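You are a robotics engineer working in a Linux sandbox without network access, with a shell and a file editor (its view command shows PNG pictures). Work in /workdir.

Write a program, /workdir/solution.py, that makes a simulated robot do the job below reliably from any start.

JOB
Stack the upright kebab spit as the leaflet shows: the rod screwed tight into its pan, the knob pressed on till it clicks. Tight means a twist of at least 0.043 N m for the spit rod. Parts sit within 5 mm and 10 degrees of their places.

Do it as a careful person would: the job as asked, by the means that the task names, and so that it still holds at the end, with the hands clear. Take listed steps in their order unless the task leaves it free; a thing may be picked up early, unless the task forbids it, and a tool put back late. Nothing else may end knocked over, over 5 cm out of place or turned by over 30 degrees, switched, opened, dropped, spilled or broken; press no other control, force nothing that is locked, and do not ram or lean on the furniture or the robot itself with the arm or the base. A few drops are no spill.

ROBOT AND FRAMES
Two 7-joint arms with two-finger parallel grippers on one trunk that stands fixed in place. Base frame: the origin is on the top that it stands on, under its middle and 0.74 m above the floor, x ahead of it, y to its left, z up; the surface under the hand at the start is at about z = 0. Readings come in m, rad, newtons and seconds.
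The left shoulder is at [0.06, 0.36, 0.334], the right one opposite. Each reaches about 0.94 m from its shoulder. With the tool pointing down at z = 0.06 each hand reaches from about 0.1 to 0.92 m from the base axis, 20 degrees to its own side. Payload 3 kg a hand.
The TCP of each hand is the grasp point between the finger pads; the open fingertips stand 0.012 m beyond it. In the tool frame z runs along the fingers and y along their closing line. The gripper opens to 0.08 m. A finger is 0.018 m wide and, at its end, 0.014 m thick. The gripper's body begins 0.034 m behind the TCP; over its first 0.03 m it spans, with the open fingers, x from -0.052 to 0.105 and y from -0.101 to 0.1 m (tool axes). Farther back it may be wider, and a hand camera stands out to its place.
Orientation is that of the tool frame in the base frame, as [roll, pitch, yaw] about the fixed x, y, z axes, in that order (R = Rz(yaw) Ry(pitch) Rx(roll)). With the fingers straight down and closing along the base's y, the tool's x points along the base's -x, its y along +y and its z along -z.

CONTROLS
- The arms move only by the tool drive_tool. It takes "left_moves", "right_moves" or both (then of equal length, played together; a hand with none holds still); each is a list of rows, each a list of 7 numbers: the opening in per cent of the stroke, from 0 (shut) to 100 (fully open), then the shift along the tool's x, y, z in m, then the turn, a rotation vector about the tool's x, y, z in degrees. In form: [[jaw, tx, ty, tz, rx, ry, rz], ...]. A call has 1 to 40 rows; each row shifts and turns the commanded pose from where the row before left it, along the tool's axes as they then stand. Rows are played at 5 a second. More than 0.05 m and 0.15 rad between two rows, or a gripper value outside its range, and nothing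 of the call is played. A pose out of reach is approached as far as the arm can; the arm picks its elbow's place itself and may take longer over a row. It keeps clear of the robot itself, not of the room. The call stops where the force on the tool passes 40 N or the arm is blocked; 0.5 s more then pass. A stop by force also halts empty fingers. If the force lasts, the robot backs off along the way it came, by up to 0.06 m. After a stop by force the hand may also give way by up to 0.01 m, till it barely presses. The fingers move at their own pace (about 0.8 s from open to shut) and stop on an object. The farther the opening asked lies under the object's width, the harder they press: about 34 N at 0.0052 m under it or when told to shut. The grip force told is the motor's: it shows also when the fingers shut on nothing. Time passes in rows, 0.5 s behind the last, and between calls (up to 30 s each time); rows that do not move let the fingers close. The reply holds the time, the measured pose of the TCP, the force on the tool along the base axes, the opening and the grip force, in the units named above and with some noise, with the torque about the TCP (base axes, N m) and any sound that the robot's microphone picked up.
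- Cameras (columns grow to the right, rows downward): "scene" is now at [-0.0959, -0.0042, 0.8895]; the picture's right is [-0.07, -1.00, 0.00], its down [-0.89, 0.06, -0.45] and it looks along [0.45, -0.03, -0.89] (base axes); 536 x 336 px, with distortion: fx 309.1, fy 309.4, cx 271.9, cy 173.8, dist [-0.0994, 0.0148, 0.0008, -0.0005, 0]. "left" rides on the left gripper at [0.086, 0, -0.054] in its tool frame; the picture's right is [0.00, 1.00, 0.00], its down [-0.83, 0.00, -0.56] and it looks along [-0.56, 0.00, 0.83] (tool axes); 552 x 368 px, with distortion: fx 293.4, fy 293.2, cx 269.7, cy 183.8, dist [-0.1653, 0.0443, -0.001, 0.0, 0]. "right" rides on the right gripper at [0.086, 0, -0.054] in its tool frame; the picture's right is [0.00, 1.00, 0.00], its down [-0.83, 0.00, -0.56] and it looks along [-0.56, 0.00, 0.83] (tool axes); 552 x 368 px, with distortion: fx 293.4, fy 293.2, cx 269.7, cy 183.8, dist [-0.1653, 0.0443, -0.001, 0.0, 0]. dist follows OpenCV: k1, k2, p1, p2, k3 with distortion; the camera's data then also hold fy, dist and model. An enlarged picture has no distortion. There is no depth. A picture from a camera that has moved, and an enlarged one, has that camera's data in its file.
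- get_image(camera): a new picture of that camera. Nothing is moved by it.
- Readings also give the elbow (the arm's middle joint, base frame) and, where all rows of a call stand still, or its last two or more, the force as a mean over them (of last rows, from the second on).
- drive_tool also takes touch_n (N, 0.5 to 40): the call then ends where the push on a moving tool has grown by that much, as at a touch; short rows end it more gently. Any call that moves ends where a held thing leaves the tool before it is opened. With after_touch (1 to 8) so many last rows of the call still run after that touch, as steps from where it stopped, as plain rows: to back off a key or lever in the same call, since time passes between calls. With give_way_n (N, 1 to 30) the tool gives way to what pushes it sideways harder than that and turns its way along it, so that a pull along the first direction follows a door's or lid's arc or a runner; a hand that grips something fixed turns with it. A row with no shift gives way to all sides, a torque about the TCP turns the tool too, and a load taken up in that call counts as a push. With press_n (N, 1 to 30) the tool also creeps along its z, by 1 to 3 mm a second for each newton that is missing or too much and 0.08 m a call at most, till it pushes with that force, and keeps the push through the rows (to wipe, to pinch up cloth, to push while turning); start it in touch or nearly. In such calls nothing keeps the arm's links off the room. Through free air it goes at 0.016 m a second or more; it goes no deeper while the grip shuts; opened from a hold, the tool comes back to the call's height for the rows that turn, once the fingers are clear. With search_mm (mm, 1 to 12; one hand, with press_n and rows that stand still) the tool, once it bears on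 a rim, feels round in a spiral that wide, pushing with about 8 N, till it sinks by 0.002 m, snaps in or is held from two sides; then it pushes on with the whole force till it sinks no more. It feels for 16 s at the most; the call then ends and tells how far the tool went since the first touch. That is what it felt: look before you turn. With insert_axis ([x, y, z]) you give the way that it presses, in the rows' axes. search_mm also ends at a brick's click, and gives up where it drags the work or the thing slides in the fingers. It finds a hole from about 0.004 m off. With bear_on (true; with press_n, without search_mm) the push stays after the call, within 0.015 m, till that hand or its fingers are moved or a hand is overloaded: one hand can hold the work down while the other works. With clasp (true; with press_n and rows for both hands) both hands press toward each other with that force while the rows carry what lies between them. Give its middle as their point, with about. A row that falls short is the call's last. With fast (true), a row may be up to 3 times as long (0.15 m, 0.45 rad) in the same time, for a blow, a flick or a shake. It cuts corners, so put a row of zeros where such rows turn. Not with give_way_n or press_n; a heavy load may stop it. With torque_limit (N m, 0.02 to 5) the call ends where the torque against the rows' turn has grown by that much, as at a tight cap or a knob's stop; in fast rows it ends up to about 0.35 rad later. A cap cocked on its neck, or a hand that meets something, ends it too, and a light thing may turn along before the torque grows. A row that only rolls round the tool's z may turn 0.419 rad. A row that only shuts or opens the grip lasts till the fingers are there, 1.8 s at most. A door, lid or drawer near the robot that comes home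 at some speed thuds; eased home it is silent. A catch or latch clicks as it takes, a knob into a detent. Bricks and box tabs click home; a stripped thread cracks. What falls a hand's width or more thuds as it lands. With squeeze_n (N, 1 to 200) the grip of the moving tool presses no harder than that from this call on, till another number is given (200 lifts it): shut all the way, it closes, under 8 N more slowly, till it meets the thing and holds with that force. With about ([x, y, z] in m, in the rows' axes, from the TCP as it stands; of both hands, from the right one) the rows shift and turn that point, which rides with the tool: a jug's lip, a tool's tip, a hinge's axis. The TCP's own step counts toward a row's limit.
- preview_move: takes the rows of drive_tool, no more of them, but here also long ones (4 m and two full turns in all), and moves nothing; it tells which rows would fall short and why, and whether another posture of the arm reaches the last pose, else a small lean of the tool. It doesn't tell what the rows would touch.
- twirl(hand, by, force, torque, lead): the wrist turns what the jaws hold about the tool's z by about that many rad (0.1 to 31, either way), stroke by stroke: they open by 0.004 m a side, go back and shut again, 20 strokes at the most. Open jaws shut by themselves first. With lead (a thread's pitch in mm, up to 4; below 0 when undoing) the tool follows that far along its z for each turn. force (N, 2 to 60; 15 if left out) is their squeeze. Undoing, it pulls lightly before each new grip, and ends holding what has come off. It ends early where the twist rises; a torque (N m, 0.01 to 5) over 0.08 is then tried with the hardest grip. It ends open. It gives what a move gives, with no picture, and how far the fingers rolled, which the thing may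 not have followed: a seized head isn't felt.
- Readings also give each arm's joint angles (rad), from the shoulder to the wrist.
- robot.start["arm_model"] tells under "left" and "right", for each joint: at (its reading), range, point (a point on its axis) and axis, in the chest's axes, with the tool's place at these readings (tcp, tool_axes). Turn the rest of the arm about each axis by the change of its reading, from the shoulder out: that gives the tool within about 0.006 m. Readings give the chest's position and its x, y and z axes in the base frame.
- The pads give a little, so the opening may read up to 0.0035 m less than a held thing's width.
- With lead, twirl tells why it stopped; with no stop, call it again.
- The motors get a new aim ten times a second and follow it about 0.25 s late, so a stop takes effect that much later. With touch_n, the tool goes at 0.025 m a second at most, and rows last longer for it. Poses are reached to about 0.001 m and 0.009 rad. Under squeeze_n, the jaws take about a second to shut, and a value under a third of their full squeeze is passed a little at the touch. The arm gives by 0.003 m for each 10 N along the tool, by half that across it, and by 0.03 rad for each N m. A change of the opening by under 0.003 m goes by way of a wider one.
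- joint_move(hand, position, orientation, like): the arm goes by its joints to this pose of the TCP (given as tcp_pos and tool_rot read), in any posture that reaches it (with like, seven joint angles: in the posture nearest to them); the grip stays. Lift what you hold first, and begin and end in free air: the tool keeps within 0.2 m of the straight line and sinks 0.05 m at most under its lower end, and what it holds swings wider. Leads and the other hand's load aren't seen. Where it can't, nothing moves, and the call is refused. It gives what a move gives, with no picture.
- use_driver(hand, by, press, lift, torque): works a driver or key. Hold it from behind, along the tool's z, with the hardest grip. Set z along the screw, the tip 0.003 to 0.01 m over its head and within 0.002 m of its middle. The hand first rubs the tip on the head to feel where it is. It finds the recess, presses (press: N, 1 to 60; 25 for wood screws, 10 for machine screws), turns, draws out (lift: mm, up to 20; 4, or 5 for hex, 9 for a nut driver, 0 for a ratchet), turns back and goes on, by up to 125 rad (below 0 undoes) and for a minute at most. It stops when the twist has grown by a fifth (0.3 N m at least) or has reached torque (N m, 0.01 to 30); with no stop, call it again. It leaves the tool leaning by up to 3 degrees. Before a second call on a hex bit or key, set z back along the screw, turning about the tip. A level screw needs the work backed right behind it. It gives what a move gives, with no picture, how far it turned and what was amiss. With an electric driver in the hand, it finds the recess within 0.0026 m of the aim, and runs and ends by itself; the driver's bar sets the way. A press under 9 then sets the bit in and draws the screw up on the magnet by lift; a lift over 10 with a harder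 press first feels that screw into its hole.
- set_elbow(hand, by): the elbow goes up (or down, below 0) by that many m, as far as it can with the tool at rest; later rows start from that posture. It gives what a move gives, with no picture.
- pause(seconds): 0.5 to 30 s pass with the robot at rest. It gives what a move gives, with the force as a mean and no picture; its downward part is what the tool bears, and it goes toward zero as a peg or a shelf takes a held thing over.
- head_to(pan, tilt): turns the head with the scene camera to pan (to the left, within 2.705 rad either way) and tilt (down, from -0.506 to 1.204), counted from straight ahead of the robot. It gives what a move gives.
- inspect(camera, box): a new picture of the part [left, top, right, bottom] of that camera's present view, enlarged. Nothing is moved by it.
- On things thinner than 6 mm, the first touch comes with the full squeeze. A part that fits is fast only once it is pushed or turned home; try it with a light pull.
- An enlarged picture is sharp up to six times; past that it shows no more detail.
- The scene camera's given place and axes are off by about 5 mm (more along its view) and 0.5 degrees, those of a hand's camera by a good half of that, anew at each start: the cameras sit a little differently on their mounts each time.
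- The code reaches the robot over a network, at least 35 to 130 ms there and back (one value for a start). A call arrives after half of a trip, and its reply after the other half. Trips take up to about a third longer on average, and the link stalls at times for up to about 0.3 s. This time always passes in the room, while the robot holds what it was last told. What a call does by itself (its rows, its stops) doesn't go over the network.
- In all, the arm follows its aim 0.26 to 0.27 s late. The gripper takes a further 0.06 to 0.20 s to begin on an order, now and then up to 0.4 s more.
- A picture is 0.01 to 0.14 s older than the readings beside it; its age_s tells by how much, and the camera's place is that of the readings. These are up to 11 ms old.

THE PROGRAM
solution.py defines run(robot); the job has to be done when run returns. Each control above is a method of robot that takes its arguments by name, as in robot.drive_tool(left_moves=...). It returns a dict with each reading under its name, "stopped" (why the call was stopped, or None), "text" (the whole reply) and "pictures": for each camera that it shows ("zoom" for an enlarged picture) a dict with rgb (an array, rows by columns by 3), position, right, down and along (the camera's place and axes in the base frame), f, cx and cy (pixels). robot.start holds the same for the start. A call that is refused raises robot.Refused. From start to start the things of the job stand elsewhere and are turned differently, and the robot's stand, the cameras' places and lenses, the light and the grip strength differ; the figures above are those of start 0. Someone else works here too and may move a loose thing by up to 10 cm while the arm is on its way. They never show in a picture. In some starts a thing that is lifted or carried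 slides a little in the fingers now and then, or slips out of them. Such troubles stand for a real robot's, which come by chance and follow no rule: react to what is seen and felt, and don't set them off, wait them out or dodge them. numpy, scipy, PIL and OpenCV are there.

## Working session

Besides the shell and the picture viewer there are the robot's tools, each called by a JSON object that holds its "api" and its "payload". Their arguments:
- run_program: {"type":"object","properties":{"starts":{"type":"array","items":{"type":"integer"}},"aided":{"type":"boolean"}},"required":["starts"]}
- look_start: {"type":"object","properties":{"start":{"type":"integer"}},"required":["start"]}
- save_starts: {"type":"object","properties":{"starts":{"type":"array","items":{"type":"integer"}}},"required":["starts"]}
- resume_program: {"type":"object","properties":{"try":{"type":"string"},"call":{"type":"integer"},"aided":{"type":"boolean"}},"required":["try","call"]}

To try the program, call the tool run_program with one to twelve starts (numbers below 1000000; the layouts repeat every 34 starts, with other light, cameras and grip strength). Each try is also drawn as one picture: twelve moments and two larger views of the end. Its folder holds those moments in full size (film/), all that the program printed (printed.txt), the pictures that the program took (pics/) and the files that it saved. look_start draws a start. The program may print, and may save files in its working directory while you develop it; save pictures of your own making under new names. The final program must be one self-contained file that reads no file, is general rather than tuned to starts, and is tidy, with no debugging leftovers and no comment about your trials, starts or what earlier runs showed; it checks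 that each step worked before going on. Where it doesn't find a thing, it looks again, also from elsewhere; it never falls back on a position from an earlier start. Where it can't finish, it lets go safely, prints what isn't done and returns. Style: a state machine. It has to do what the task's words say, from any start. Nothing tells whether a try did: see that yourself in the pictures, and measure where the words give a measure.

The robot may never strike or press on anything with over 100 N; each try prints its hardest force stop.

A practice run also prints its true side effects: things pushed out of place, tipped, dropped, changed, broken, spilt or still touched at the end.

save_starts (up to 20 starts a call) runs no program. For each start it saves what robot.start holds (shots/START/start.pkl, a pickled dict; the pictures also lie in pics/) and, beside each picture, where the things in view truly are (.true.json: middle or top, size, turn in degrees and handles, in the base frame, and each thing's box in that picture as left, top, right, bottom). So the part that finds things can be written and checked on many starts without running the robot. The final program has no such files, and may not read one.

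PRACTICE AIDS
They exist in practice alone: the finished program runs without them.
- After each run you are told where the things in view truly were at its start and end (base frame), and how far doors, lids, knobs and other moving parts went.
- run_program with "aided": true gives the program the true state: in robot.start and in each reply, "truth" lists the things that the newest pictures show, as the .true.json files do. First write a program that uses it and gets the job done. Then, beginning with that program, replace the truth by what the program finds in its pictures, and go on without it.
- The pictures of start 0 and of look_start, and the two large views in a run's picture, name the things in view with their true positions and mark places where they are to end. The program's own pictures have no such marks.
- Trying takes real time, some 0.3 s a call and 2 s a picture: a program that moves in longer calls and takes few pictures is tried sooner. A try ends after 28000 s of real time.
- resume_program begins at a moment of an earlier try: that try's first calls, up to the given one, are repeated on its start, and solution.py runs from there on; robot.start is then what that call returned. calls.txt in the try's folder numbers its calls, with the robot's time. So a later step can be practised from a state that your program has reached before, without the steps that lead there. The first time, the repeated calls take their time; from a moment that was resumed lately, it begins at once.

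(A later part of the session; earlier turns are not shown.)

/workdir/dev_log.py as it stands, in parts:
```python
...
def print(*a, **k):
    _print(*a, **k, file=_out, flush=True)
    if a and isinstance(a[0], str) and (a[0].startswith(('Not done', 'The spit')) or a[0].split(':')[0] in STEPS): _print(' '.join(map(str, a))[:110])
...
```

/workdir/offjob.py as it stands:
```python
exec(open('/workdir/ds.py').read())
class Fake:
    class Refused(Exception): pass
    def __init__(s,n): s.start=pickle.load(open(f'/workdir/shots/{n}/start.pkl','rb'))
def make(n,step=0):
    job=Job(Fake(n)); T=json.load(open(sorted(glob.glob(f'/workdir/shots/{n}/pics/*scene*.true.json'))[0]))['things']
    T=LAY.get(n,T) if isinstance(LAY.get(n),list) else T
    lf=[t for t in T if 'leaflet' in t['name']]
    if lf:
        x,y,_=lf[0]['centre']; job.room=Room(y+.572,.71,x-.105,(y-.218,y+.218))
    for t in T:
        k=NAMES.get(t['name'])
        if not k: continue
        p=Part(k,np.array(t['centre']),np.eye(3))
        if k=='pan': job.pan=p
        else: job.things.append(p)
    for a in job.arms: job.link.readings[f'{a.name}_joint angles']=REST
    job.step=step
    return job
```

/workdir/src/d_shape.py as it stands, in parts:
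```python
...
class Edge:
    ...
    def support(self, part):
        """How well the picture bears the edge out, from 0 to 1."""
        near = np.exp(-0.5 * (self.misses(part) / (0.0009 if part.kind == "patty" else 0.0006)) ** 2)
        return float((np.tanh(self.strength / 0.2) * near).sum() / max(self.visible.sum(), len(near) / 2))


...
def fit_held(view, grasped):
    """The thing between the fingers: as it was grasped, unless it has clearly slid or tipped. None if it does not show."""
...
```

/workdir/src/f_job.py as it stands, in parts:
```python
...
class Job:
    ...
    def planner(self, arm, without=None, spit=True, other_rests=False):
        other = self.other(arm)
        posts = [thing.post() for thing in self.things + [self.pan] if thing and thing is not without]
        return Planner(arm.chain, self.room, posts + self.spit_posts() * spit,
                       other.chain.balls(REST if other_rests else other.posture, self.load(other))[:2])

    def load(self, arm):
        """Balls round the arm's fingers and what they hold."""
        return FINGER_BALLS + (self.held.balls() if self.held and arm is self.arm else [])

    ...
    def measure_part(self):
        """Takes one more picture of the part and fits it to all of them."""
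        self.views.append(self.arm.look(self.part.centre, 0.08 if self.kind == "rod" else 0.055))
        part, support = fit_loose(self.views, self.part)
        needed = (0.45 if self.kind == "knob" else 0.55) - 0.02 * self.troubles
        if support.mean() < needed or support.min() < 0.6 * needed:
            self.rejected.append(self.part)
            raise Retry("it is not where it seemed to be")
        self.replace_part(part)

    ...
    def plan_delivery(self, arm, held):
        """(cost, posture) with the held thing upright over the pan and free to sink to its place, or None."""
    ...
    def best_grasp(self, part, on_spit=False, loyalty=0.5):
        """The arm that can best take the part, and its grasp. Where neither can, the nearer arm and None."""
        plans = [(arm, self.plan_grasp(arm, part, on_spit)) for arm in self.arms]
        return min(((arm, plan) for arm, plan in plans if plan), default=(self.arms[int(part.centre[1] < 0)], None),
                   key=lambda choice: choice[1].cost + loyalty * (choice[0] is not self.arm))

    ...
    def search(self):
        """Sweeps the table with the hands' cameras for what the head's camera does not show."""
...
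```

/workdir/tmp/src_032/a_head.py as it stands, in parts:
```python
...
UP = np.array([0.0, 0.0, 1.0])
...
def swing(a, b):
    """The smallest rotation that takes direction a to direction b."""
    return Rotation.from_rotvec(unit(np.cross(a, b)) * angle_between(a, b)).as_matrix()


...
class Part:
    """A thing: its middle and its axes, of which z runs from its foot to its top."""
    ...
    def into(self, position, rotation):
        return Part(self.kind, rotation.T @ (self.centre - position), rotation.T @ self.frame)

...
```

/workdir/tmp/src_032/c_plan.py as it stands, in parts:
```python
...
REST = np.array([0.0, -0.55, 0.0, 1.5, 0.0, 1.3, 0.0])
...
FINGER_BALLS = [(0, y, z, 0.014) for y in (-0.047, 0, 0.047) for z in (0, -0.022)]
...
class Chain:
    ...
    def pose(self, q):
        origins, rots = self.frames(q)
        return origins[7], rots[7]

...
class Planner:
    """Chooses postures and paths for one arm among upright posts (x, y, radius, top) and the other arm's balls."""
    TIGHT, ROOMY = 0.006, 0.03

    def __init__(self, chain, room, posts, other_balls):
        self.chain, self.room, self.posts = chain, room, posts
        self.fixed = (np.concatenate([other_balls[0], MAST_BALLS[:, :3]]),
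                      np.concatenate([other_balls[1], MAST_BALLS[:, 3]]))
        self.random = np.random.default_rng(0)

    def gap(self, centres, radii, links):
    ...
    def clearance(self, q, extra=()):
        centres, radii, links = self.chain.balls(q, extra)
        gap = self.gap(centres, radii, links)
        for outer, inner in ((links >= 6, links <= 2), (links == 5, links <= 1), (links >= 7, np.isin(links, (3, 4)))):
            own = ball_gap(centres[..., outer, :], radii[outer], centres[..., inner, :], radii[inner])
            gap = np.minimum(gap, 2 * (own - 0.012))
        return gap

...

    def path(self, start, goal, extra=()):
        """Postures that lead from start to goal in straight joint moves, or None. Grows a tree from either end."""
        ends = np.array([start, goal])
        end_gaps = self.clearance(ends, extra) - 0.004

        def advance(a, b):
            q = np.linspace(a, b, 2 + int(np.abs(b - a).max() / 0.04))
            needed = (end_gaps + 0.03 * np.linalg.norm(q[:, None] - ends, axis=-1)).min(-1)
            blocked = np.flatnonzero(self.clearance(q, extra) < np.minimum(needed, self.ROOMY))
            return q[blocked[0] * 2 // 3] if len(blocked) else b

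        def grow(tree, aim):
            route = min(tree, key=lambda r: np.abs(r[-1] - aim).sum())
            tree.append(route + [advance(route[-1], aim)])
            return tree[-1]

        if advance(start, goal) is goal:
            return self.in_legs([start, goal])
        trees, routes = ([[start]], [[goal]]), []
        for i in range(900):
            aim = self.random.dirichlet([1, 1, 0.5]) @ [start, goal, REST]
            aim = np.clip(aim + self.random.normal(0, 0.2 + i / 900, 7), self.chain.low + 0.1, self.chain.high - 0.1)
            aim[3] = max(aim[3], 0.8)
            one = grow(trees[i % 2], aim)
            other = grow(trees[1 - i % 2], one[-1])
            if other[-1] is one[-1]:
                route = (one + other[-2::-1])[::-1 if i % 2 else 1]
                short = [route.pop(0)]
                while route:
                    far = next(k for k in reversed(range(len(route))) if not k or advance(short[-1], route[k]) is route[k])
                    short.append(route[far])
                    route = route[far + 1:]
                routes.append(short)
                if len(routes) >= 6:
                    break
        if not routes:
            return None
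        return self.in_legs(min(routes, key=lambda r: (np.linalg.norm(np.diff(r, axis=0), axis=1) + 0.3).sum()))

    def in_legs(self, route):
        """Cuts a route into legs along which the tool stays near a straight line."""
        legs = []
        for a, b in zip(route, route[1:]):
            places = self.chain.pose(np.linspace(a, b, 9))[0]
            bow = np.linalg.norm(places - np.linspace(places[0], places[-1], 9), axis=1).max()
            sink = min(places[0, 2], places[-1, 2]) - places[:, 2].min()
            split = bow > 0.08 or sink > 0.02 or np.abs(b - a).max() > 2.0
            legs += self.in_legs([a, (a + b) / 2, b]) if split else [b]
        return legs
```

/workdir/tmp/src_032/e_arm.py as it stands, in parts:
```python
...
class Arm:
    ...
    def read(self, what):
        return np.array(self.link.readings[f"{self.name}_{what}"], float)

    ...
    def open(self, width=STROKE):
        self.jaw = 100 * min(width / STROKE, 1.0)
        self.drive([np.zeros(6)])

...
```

```bash
cd /workdir; grep -n "" runs/037_start107/log.txt | grep -A22 -B14 -m1 "no clear path" | cut -c1-220; echo; grep -n -B8 -A12 -m1 "knob: the fingers did not close" runs/037_start103/log.txt | cut -c1-220; echo; grep -B6 -A6 -m1 "did not close" runs/037_start105/log.txt | cut -c1-220
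```

```text
136:  HOVER zucchini left lean=-9 cost=4.2 z=0.0156
137:      fit_loose zucchini [ 0.3057 -0.1371  0.0112] tilt 11.7 s=[0.88 0.91 0.87] err [-0.3  0.9  0.2] tilt 12
138:      fit_pan carry d=[-0.5  0.3] s=[0.87] err [-0.6  1.1  0. ] tilt 0
139:      fit_held d=[-0.  -1.  -0.2] tip=[0.5 0.3] s=[0.92] err [0.4 0.7 0.6] tilt 1
140:  IN zucchini [0. 0.] foot 0.1220 [ 1.1 -0.3]
141:      fit_pan thread_slice d=[ 0.1 -0.2] s=[0.82] err [-0.5  0.9  0. ] tilt 0
142:      fit_pan verify d=[0.2 0. ] s=[0.89] err [-0.4  1.2  0. ] tilt 0
143:      fit_on_spit dz=1.1 s=[0.87] err [ 0.  -0.2  1.6] tilt 0
144:902s verify patty left pics=122 cpu=1.4
145:      fit_loose patty [0.2464 0.0086 0.0275] tilt 29.8 s=[0.88 0.83] err [-0.6  0.6 -0.5] tilt 31
146:  HOVER patty left lean=-30 cost=6.3 z=0.0155
147:      fit_loose patty [0.2465 0.0084 0.028 ] tilt 31.8 s=[0.85 0.85 0.81] err [-0.5  0.4  0. ] tilt 31
148:958s grasp patty left pics=125 cpu=17.1
149:958s carry patty left pics=125 cpu=18.7
150:patty: there is no clear path for the left arm
151:958s recover patty left pics=125 cpu=0.0
152:958s survey patty left pics=125 cpu=18.4
153:patty: there is no clear path for the left arm
154:958s recover patty left pics=125 cpu=0.0
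155:958s survey patty left pics=125 cpu=20.9
156:patty: there is no clear path for the left arm
157:958s recover patty left pics=125 cpu=0.0
158:958s survey patty left pics=125 cpu=19.0
159:patty: there is no clear path for the left arm
160:958s recover patty left pics=125 cpu=0.0
161:958s survey patty left pics=125 cpu=19.2
162:patty: there is no clear path for the left arm
163:958s recover patty left pics=125 cpu=0.0
164:958s survey patty left pics=125 cpu=18.0
165:patty: there is no clear path for the left arm
166:958s recover patty left pics=125 cpu=0.0
167:958s survey patty left pics=125 cpu=17.7
168:patty: there is no clear path for the left arm
169:958s recover patty left pics=125 cpu=0.0
170:958s survey patty left pics=125 cpu=14.0
171:patty: there is no clear path for the left arm
172:958s recover patty left pics=125 cpu=0.0

125-  IN lemon [0. 0.] foot 0.1222 [0.1 0. ]
126-      fit_pan thread_slice d=[-0.2  0.2] s=[0.61] err [-1. -1.  0.] tilt 0
127-      fit_pan verify d=[0.3 0.2] s=[0.81] err [-0.6 -0.9  0. ] tilt 0
128-      fit_on_spit dz=0.7 s=[0.84] err [-0.6 -1.1  0.7] tilt 0
129-764s verify knob right pics=114 cpu=0.8
130-      fit_loose knob [0.4753 0.0185 0.0154] tilt 0.0 s=[0.79 0.85] err [-0.7 -0.5  0.4] tilt 0
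131-  HOVER knob right lean=0 cost=2.2 z=0.0190
132-      fit_loose knob [0.4752 0.0185 0.0153] tilt 0.0 s=[0.8  0.83 0.85] err [-0.8 -0.5  0.3] tilt 0
133:knob: the fingers did not close on it
134-788s recover knob right pics=117 cpu=0.0
135-  THINGS kno 0.97 [ 0.49 -0.05] hol 0.87 [0.43 0.33]
136-794s survey knob right pics=122 cpu=2.3
137-      fit_loose knob [ 0.4913 -0.046   0.0154] tilt 0.0 s=[0.83 0.85] err [-0.7 -0.   0.4] tilt 0
138-  HOVER knob right lean=-9 cost=7.5 z=0.0189
139-      fit_loose knob [ 0.4913 -0.0461  0.0155] tilt 0.0 s=[0.82 0.85 0.85] err [-0.7 -0.1  0.5] tilt 0
140-SLIPPED knob [ 0.3372 -0.0573  0.2059] pan [ 0.3374 -0.0569  0.01  ]
141-knob: it slipped from the fingers
142-845s recover knob right pics=125 cpu=0.0
143-  THINGS hol 0.87 [0.43 0.33]
144-851s survey knob right pics=130 cpu=2.5
145-      fit_pan verify d=[0.1 0. ] s=[0.8] err [-0.5 -0.9  0. ] tilt 0

  THINGS lem 1.20 [0.42 0.07] zuc 1.20 [ 0.25 -0.35] tom 1.19 [ 0.22 -0.13] oni 1.03 [ 0.26 -0.  ] pat 0.98 [ 0.42 -0.04] pat 0.95 [0.43 0.24] kno 0.94 [ 0.2  -0.24] hol 0.91 [0.28 0.39] pat 0.89 [0.6  0.28]
368s survey onion right pics=37 cpu=2.5
      fit_loose onion [0.2723 0.0057 0.0177] tilt 10.4 s=[0.75 0.87] err [-0.7 -0.3 -0.3] tilt 11
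  HOVER onion left lean=-28 cost=21.4 z=0.0187
      fit_loose onion [0.2722 0.006  0.0184] tilt 10.1 s=[0.7  0.83 0.84] err [-0.8 -0.   0.4] tilt 11
    [grasp] drive_tool t=397.1 p=[ 0.2814 -0.0044  0.0341] F=[ 0.  -0.2  0.4] w=0.072  stopped in row 6 (left hand): TOUCH []
onion: the fingers did not close on it
405s recover onion left pics=40 cpu=0.0
  THINGS lem 1.20 [0.42 0.07] zuc 1.20 [ 0.25 -0.35] tom 1.19 [ 0.22 -0.13] oni 1.03 [0.26 0.  ] pat 0.98 [ 0.42 -0.04] pat 0.96 [0.43 0.24] kno 0.93 [ 0.2  -0.24] hol 0.91 [0.28 0.39] pat 0.89 [0.6  0.28]
411s survey onion left pics=45 cpu=2.1
  THINGS hol 0.98 [0.29 0.38] pat 0.98 [0.62 0.28] pat 0.97 [0.44 0.24] hol 0.94 [0.28 0.39] lem 1.20 [0.44 0.07] pat 1.00 [0.43 0.24] pat 0.98 [ 0.43 -0.03] kno 0.76 [ 0.54 -0.53] oni 0.67 [ 0.26 -0.01] zuc 0.67 [ 0.28 
464s search onion right pics=52 cpu=12.1
      fit_loose onion [0.2741 0.0063 0.0186] tilt 9.3 s=[0.85 0.9 ] err [ 1.1 -0.7  0.6] tilt 10
```

```bash
cd /workdir && tail -12 runs/037_start107/calls.txt | cut -c1-420; tail -5 runs/037_start107/log.txt | cut -c1-200
```

```text
441 951.0 s drive_tool
442 953.4 s drive_tool
443 955.5 s drive_tool
444 957.5 s drive_tool
445 988.4 s joint_move
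446 996.5 s drive_tool
447 997.5 s drive_tool
448 999.6 s drive_tool
449 1014.5 s joint_move
450 1015.7 s joint_move
451 1018.7 s joint_move
452 1021.7 s joint_move
958s survey patty left pics=125 cpu=11.5
patty: there is no clear path for the left arm
958s recover patty left pics=125 cpu=0.0
Not done: patty, lemon, knob
1022s give_up patty left pics=125 cpu=13.2
```

View /workdir/runs/037_start107/film.png

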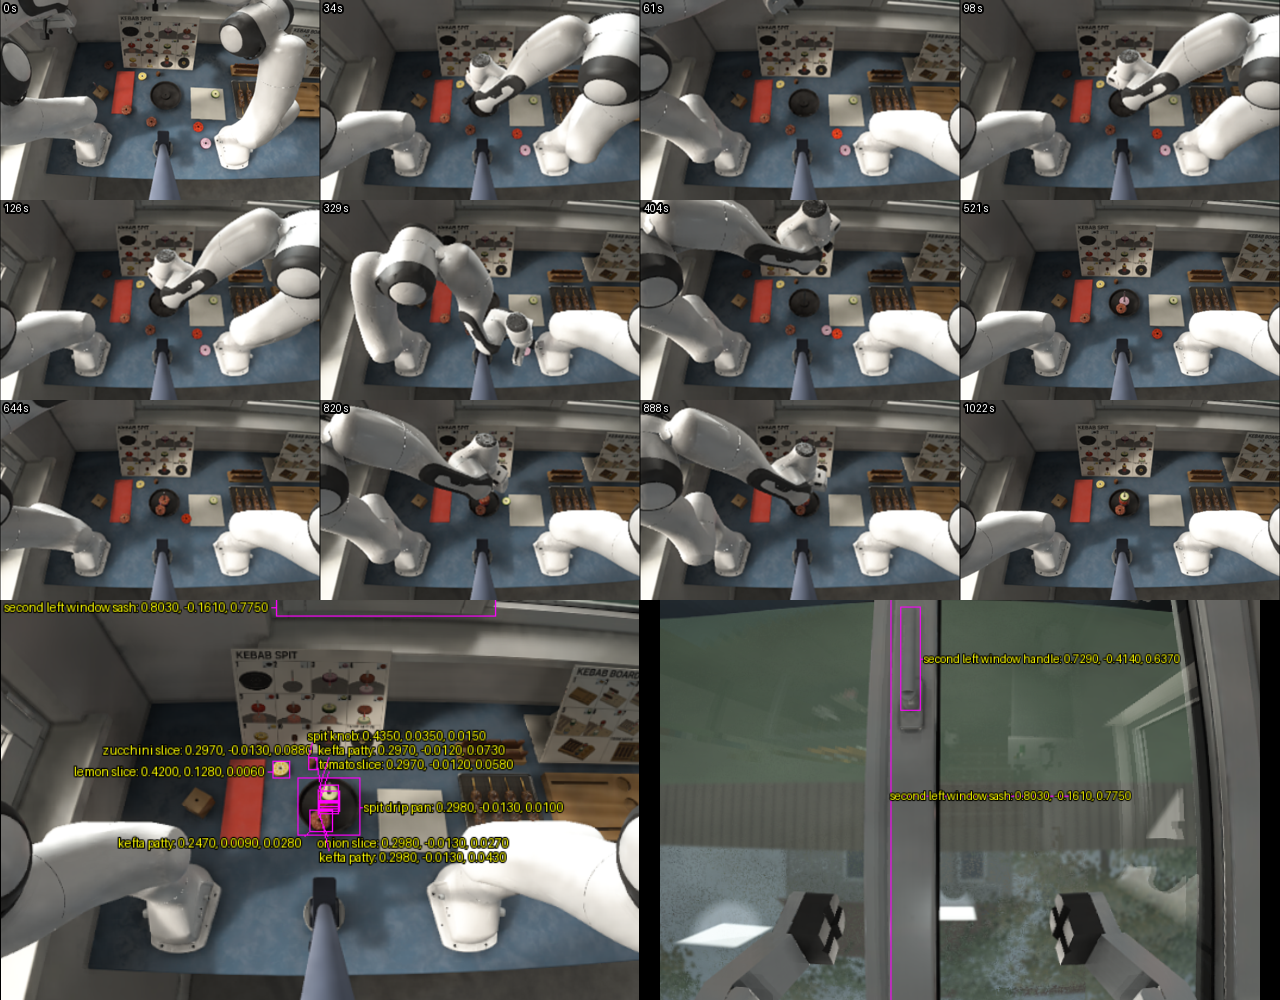

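```bash
cd /workdir && cat > t56.py <<'EOF'
exec(open('offjob.py').read())
R=load('037_start107'); r=[r for r in R if r.state=='grasp'][-1]
job=make(5,6); job.pan=Part('pan',r.pan,np.eye(3)); job.things=[t for t in job.things if t.kind in('lemon','knob','holder')]
part=Part('patty',r.part[0],swing(UP,r.part[1]))
arm,plan=job.best_grasp(part); print(arm.name,plan.cost,plan.above,arm.chain.pose(plan.above)[0],r.tool[0],plan.rotation[:,2],r.tool[1][:,2])
job.arm=arm; job.held=part.into(plan.position,plan.rotation)
c,q=job.plan_delivery(arm,job.held); print(q)
P=job.planner(arm)
for extra in (FINGER_BALLS,job.load(arm)):
  print('gaps',P.clearance(np.array([plan.above,q,REST]),extra))
  for roomy in (.03,.02,.01):
    P.ROOMY=roomy
    for goal in (q,REST):
        t=time.time(); L=P.path(plan.above,goal,extra); print(roomy,L and len(L),round(time.time()-t,1))
EOF
python3 t56.py
```

```text
left 6.504511647467222 [ 2.5091  0.3874 -0.9545  2.9593  0.5622 -0.3083  0.6123] [0.2124 0.0252 0.096 ] [0.2125 0.0255 0.096 ] [ 0.4467 -0.2186 -0.8676] [ 0.4447 -0.2178 -0.8688]
[ 1.0054 -0.1077 -0.0048  2.5662 -0.0008  0.6831  0.6523]
gaps [0.0258 0.0282 0.1148]
0.03 3 1.2
0.03 4 2.7
0.02 3 0.5
0.02 7 4.9
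0.01 3 0.4
0.01 4 0.8
gaps [0.0258 0.003  0.1148]
0.03 None 10.2
0.03 None 10.8
0.02 5 2.7
0.02 None 10.5
0.01 3 0.3
0.01 5 0.5
```

```bash
cd /workdir && python3 - <<'EOF'
p='src/c_plan.py'; s=open(p).read()
s=s.replace("TIGHT, ROOMY = 0.006, 0.03","TIGHT, ROOMY = 0.006, (0.03, 0.018, 0.01)")
old=s[s.index('    def path(self'):s.index('    def in_legs(')]
new='''    def path(self, start, goal, extra=()):
        """Postures that lead from start to goal in straight joint moves, with as much room as can be had; or None."""
        for roomy in self.ROOMY:
            routes = list(itertools.islice(self.routes(start, goal, extra, roomy), 6))
            if routes:
                return self.in_legs(min(routes, key=lambda r: (np.linalg.norm(np.diff(r, axis=0), axis=1) + 0.3).sum()))
        return None

    def routes(self, start, goal, extra, roomy):
        """Yields routes that keep that much room, except near their ends. Grows a tree from either end."""
        ends = np.array([start, goal])
        end_gaps = self.clearance(ends, extra) - 0.004

        def advance(a, b):
            q = np.linspace(a, b, 2 + int(np.abs(b - a).max() / 0.04))
            needed = (end_gaps + 0.03 * np.linalg.norm(q[:, None] - ends, axis=-1)).min(-1)
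            blocked = np.flatnonzero(self.clearance(q, extra) < np.minimum(needed, roomy))
            return q[blocked[0] * 2 // 3] if len(blocked) else b

        def grow(tree, aim):
            route = min(tree, key=lambda r: np.abs(r[-1] - aim).sum())
            tree.append(route + [advance(route[-1], aim)])
            return tree[-1]

        def shortened(route):
            if len(route) < 3:
                return route
            far = next(k for k in range(len(route) - 1, 0, -1) if k == 1 or advance(route[0], route[k]) is route[k])
            return route[:1] + shortened(route[far:])

        if advance(start, goal) is goal:
            yield [start, goal]
            return
        trees = [[start]], [[goal]]
        for i in range(900):
            aim = self.random.dirichlet([1, 1, 0.5]) @ [start, goal, REST]
            aim = np.clip(aim + self.random.normal(0, 0.2 + i / 900, 7), self.chain.low + 0.1, self.chain.high - 0.1)
            aim[3] = max(aim[3], 0.8)
            one = grow(trees[i % 2], aim)
            other = grow(trees[1 - i % 2], one[-1])
            if other[-1] is one[-1]:
                yield shortened((one + other[-2::-1])[::-1 if i % 2 else 1])

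'''
s=s.replace(old,new); open(p,'w').write(s)
EOF
sed -i 's/  for roomy in (.03,.02,.01):/  for roomy in (0,):/; s/    P.ROOMY=roomy//' t56.py; python3 t56.py
python3 - <<'EOF'
import glob,re
for d in sorted(glob.glob('/workdir/runs/0[23]*/log.txt')):
    n=0; sl=[]
    for l in open(d):
        m=re.search(r'fit_held(_rod)? d=\[([^\]]*)\]( tip=\[([^\]]*)\])?',l)
        if m:
            n+=1; v=[float(x) for x in m.group(2).split()]; t=[float(x) for x in (m.group(4) or '0').split()]
            if max(map(abs,v))>3.5 or max(map(abs,t))>6: sl.append((v,t))
    if n>=7: print(d.split('/')[-2],n,sl)
EOF
```

```text
left 6.504511647467222 [ 2.5091  0.3874 -0.9545  2.9593  0.5622 -0.3083  0.6123] [0.2124 0.0252 0.096 ] [0.2125 0.0255 0.096 ] [ 0.4467 -0.2186 -0.8676] [ 0.4447 -0.2178 -0.8688]
[ 1.0054 -0.1077 -0.0048  2.5662 -0.0008  0.6831  0.6523]
gaps [0.0258 0.0282 0.1148]
0 3 1.1
0 4 2.7
gaps [0.0258 0.003  0.1148]
0 4 11.6
0 4 11.5
023_start34 10 []
024_start35 10 [([-0.4, 0.7, 6.6], [-0.0, -0.4])]
024_start36 10 []
024_start37 10 [([0.4, -0.8, 5.2], [-0.4, 0.1])]
024_start38 10 []
024_start39 10 []
024_start40 10 []
027_start41 10 []
027_start42 10 []
027_start43 10 []
027_start44 10 []
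027_start45 10 []
027_start46 10 []
027_start47 10 []
027_start48 10 []
032_start72 7 []
033_start74 11 []
033_start75 10 []
033_start76 10 []
033_start77 10 []
033_start78 10 []
033_start79 10 []
033_start80 10 []
033_start81 10 []
033_start82 10 [([-1.5, 0.8, 6.0], [7.3, -0.3])]
033_start83 10 []
033_start84 10 []
033_start85 8 []
037_start106 10 [([7.6, -0.4, 0.8], [-2.8, -3.0])]
037_start107 7 []
037_start108 7 []
037_start109 15 [([1.2, 0.5, 4.1], [-1.5, 0.2])]
```

```bash
cd /workdir; for s in 103 106 109; do echo == $s; grep -A200 "SLIPPED knob" runs/037_start$s/log.txt | grep -v "THINGS\|recover\|survey\|set_knob\]\|fit_pan" | head -24 | cut -c1-190; done
```

```text
== 103
SLIPPED knob [ 0.3372 -0.0573  0.2059] pan [ 0.3374 -0.0569  0.01  ]
knob: it slipped from the fingers
      fit_on_spit None
858s verify knob right pics=132 cpu=0.7
knob: it is not on the spit
      fit_loose knob [ 0.3724 -0.4943  0.0089] tilt 89.2 s=[0.44 0.54] err [  28.4 -430.3 -145.1] tilt 41
  HOVER knob right lean=-8 cost=15.9 z=0.0076
      fit_loose knob [ 0.3727 -0.4944  0.0087] tilt 88.8 s=[0.43 0.55 0.41] err [  28.7 -430.4 -145.3] tilt 41
    [grasp] drive_tool t=895.2 p=[ 0.3732 -0.4985  0.0422] F=[ 0.2 -0.7  2.4] w=0.0424  stopped in row 4 (right hand): TOUCH []
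knob: the fingers met something on their way down
knob: it is not where it seemed to be
      fit_loose knob [ 0.2939 -0.5406  0.0066] tilt 88.6 s=[0.51 0.39] err [ -50.1 -476.6 -147.4] tilt 41
  HOVER knob right lean=25 cost=18.7 z=0.0074
      fit_loose knob [ 0.2941 -0.541   0.0069] tilt 87.6 s=[0.47 0.42 0.34] err [ -49.9 -477.  -147.1] tilt 41
    [grasp] drive_tool t=949.5 p=[ 0.2969 -0.5554  0.043 ] F=[ 0.2 -0.5 -0.4] w=0.0424  stopped in row 4 (right hand): TOUCH []
knob: the fingers met something on their way down
      fit_loose knob [ 0.2954 -0.5388  0.014 ] tilt 0.0 s=[0.38 0.48] err [ -48.6 -474.8 -140. ] tilt 41
  HOVER knob right lean=9 cost=5.6 z=0.0214
      fit_loose knob [ 0.2938 -0.5409  0.0156] tilt 0.0 s=[0.41 0.49 0.46] err [ -50.2 -476.9 -138.4] tilt 41
    [grasp] drive_tool t=986.5 p=[ 0.2942 -0.5446  0.0428] F=[0.2 0.5 1.1] w=0.042  stopped in row 4 (right hand): TOUCH []
knob: the fingers met something on their way down
knob: it is not where it seemed to be
      fit_loose knob [ 0.5013 -0.4986  0.0167] tilt 0.0 s=[0.35 0.28] err [ 157.3 -434.6 -137.3] tilt 41
  HOVER knob right lean=0 cost=1.9 z=0.0198
== 106
SLIPPED knob [0.4044 0.0218 0.1554] pan [0.3466 0.042  0.01  ]
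knob: it slipped from the fingers
      fit_on_spit None
994s verify knob left pics=172 cpu=0.7
knob: it is not on the spit
      fit_loose knob [0.3796 0.0073 0.0196] tilt 89.5 s=[0.58 0.65] err [2.6 0.3 0.6] tilt 90
knob: neither hand can take it
      fit_loose knob [ 0.376  -0.5465  0.0168] tilt 0.0 s=[0.33 0.52] err [  -1.  -553.5   -2.2] tilt 90
  HOVER knob right lean=0 cost=2.5 z=0.0197
      fit_loose knob [ 0.3774 -0.5436  0.0138] tilt 0.0 s=[0.43 0.5  0.43] err [   0.4 -550.6   -5.2] tilt 90
knob: the fingers did not close on it
      fit_loose knob [ 0.3752 -0.4391  0.0105] tilt 86.0 s=[0.38 0.47] err [  -1.8 -446.1   -8.5] tilt 90
  HOVER knob right lean=30 cost=15.3 z=0.0078
      fit_loose knob [ 0.3754 -0.4391  0.0108] tilt 84.8 s=[0.36 0.49 0.48] err [  -1.6 -446.1   -8.2] tilt 90
    [grasp] drive_tool t=1100.6 p=[ 0.377  -0.4257  0.037 ] F=[-0.5 -0.5  0.9] w=0.0424  stopped in row 4 (right hand): TOUCH []
knob: the fingers met something on their way down
      fit_loose knob [ 0.3756 -0.4422  0.0088] tilt 91.7 s=[0.34 0.46] err [  -1.4 -449.2  -10.2] tilt 90
  HOVER knob right lean=-2 cost=15.6 z=0.0071
      fit_loose knob [ 0.3756 -0.4421  0.0083] tilt 93.2 s=[0.35 0.44 0.4 ] err [  -1.4 -449.1  -10.7] tilt 90
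    [grasp] drive_tool t=1139.6 p=[ 0.3759 -0.4427  0.0427] F=[ 0.2  0.1 -0.7] w=0.0424  stopped in row 4 (right hand): TOUCH []
knob: the fingers met something on their way down
      fit_loose knob [ 0.2918 -0.4917  0.0151] tilt 0.0 s=[0.41 0.5 ] err [ -85.2 -498.7   -3.9] tilt 90
  HOVER knob right lean=9 cost=5.8 z=0.0214
      fit_loose knob [ 0.2924 -0.4914  0.0158] tilt 0.0 s=[0.38 0.49 0.42] err [ -84.6 -498.4   -3.2] tilt 90
== 109
SLIPPED knob [ 0.3201 -0.0361  0.2094] pan [ 0.2868 -0.0459  0.01  ]
knob: it slipped from the fingers
      fit_on_spit None
959s verify knob left pics=150 cpu=0.7
knob: it is not on the spit
      fit_loose knob [ 0.324  -0.004   0.0194] tilt 89.8 s=[0.62 0.87] err [0.  0.  0.4] tilt 89
knob: neither hand can take it
      fit_loose knob [ 0.296  -0.5393  0.0148] tilt 0.0 s=[0.44 0.47] err [ -28.  -535.3   -4.2] tilt 89
  HOVER knob right lean=-9 cost=5.4 z=0.0214
      fit_loose knob [ 0.2986 -0.5386  0.0112] tilt 0.0 s=[0.42 0.42 0.43] err [ -25.4 -534.6   -7.8] tilt 89
knob: the fingers did not close on it
      fit_loose knob [ 0.3    -0.4842  0.0188] tilt 0.0 s=[0.32 0.42] err [ -24.  -480.2   -0.2] tilt 89
  HOVER knob right lean=0 cost=3.3 z=0.0190
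      fit_loose knob [ 0.2994 -0.4848  0.0179] tilt 0.0 s=[0.32 0.43 0.42] err [ -24.6 -480.8   -1.1] tilt 89
    REFUSED carry joint_move was refused: it found no way there; nothing moved [0.5806607847193822, -0.4318467115628986, 0.3050677041665627]
    REFUSED carry joint_move was refused: it found no way there; nothing moved [0.5806607847193822, -0.4318467115628986, 0.3050677041665627]
      fit_held d=[-1.1 -0.9  0.5] tip=[3.7 0.5] s=[0.5] err [-37.8 -42.5 182.3] tilt 89
knob: it does not go in
      fit_held d=[ 0.4  0.2 -1. ] tip=[1.1 0.1] s=[0.46] err [-38.3 -44.1 184.2] tilt 89
knob: it does not go in
      fit_held d=[-2.4 -0.4 -1.5] tip=[5.9 1.1] s=[0.54] err [-37.2 -43.6 184.1] tilt 89
knob: it does not go in
      fit_held d=[ 0.4 -0.6 -0.4] tip=[0.6 1.5] s=[0.47] err [-38.1 -43.5 182.9] tilt 89
knob: it does not go in
```

```bash
cd /workdir && python3 - <<'EOF'
import glob,re,collections,numpy as np
D=collections.defaultdict(list)
for d in sorted(glob.glob('/workdir/runs/0[23]*/log.txt')):
    if int(d.split('/')[-2][:3])<24: continue
    for l in open(d):
        m=re.search(r'fit_loose (\w+) \[([^\]]*)\] tilt ([\d.]+) s=\[([^\]]*)\]( err \[([^\]]*)\] tilt (\d+))?',l)
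        if m:
            s=[float(x) for x in m.group(4).split()]; e=[float(x) for x in (m.group(6) or '999').split()]
            true=np.linalg.norm(e)<12; fallen=m.group(7) and int(m.group(7))>50
            D[m.group(1),'true' if true else 'FALSE' if m.group(6) else 'unknown','fallen' if fallen and true else ''].append((round(np.mean(s),2),min(s),d.split('/')[-2][:3]+d.split('/')[-2][9:]))
for k in sorted(D):
    v=sorted(D[k],reverse=k[1]=='FALSE'); print(k,len(v),[f'{a:.2f}/{b:.2f} {c}' for a,b,c in v[:5]])
EOF
```

```text
('holder', 'true', '') 40 ['0.64/0.44 02744', '0.71/0.46 02744', '0.75/0.68 02746', '0.78/0.74 02439', '0.78/0.75 02438']
('knob', 'FALSE', '') 27 ['0.49/0.44 037103', '0.46/0.41 037103', '0.45/0.44 037109', '0.45/0.43 037106', '0.45/0.41 037106']
('knob', 'true', '') 82 ['0.68/0.67 02744', '0.68/0.68 02744', '0.71/0.69 02852', '0.72/0.68 02852', '0.72/0.69 02850']
('knob', 'true', 'fallen') 6 ['0.54/0.52 03270', '0.56/0.52 03270', '0.62/0.58 037106', '0.65/0.58 03272', '0.70/0.65 03272']
('lemon', 'true', '') 88 ['0.63/0.63 02744', '0.64/0.63 02744', '0.75/0.70 037109', '0.76/0.70 037109', '0.80/0.75 037109']
('onion', 'true', '') 123 ['0.79/0.70 037105', '0.81/0.75 037105', '0.83/0.80 037107', '0.83/0.81 02852', '0.83/0.83 02852']
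('patty', 'true', '') 217 ['0.76/0.70 03687', '0.77/0.71 02439', '0.77/0.71 03687', '0.77/0.73 02440', '0.77/0.75 03381']
('patty', 'true', 'fallen') 2 ['0.87/0.84 036104', '0.88/0.85 036104']
('rod', 'FALSE', '') 52 ['1.00/1.00 03071', '1.00/1.00 02971', '0.91/0.91 02969', '0.91/0.90 03070', '0.91/0.90 02970']
('rod', 'true', '') 72 ['0.75/0.74 03380', '0.76/0.71 03385', '0.76/0.72 03071', '0.76/0.75 03380', '0.77/0.69 02971']
('rod', 'true', 'fallen') 30 ['0.89/0.83 03070', '0.94/0.93 03270', '0.95/0.93 03270', '0.96/0.94 02970', '0.96/0.94 03070']
('tomato', 'true', '') 93 ['0.75/0.68 036102', '0.76/0.72 036102', '0.76/0.73 036103', '0.77/0.75 03380', '0.78/0.76 036103']
('zucchini', 'true', '') 70 ['0.82/0.75 03374', '0.83/0.75 037106', '0.84/0.77 03374', '0.84/0.83 037107', '0.85/0.75 037106']
```

```bash
cd /workdir && python3 - <<'EOF'
p='src/f_job.py'; s=open(p).read()
s=s.replace("""        needed = (0.45 if self.kind == "knob" else 0.55) - 0.02 * self.troubles
        if support.mean() < needed or support.min() < 0.6 * needed:
""","""        if support.mean() < 0.53 or support.min() < 0.3:
""")
open(p,'w').write(s)
EOF
cp -r src tmp/src_038; ./build.sh dev_log.py
```

```text
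1664 solution.py
```

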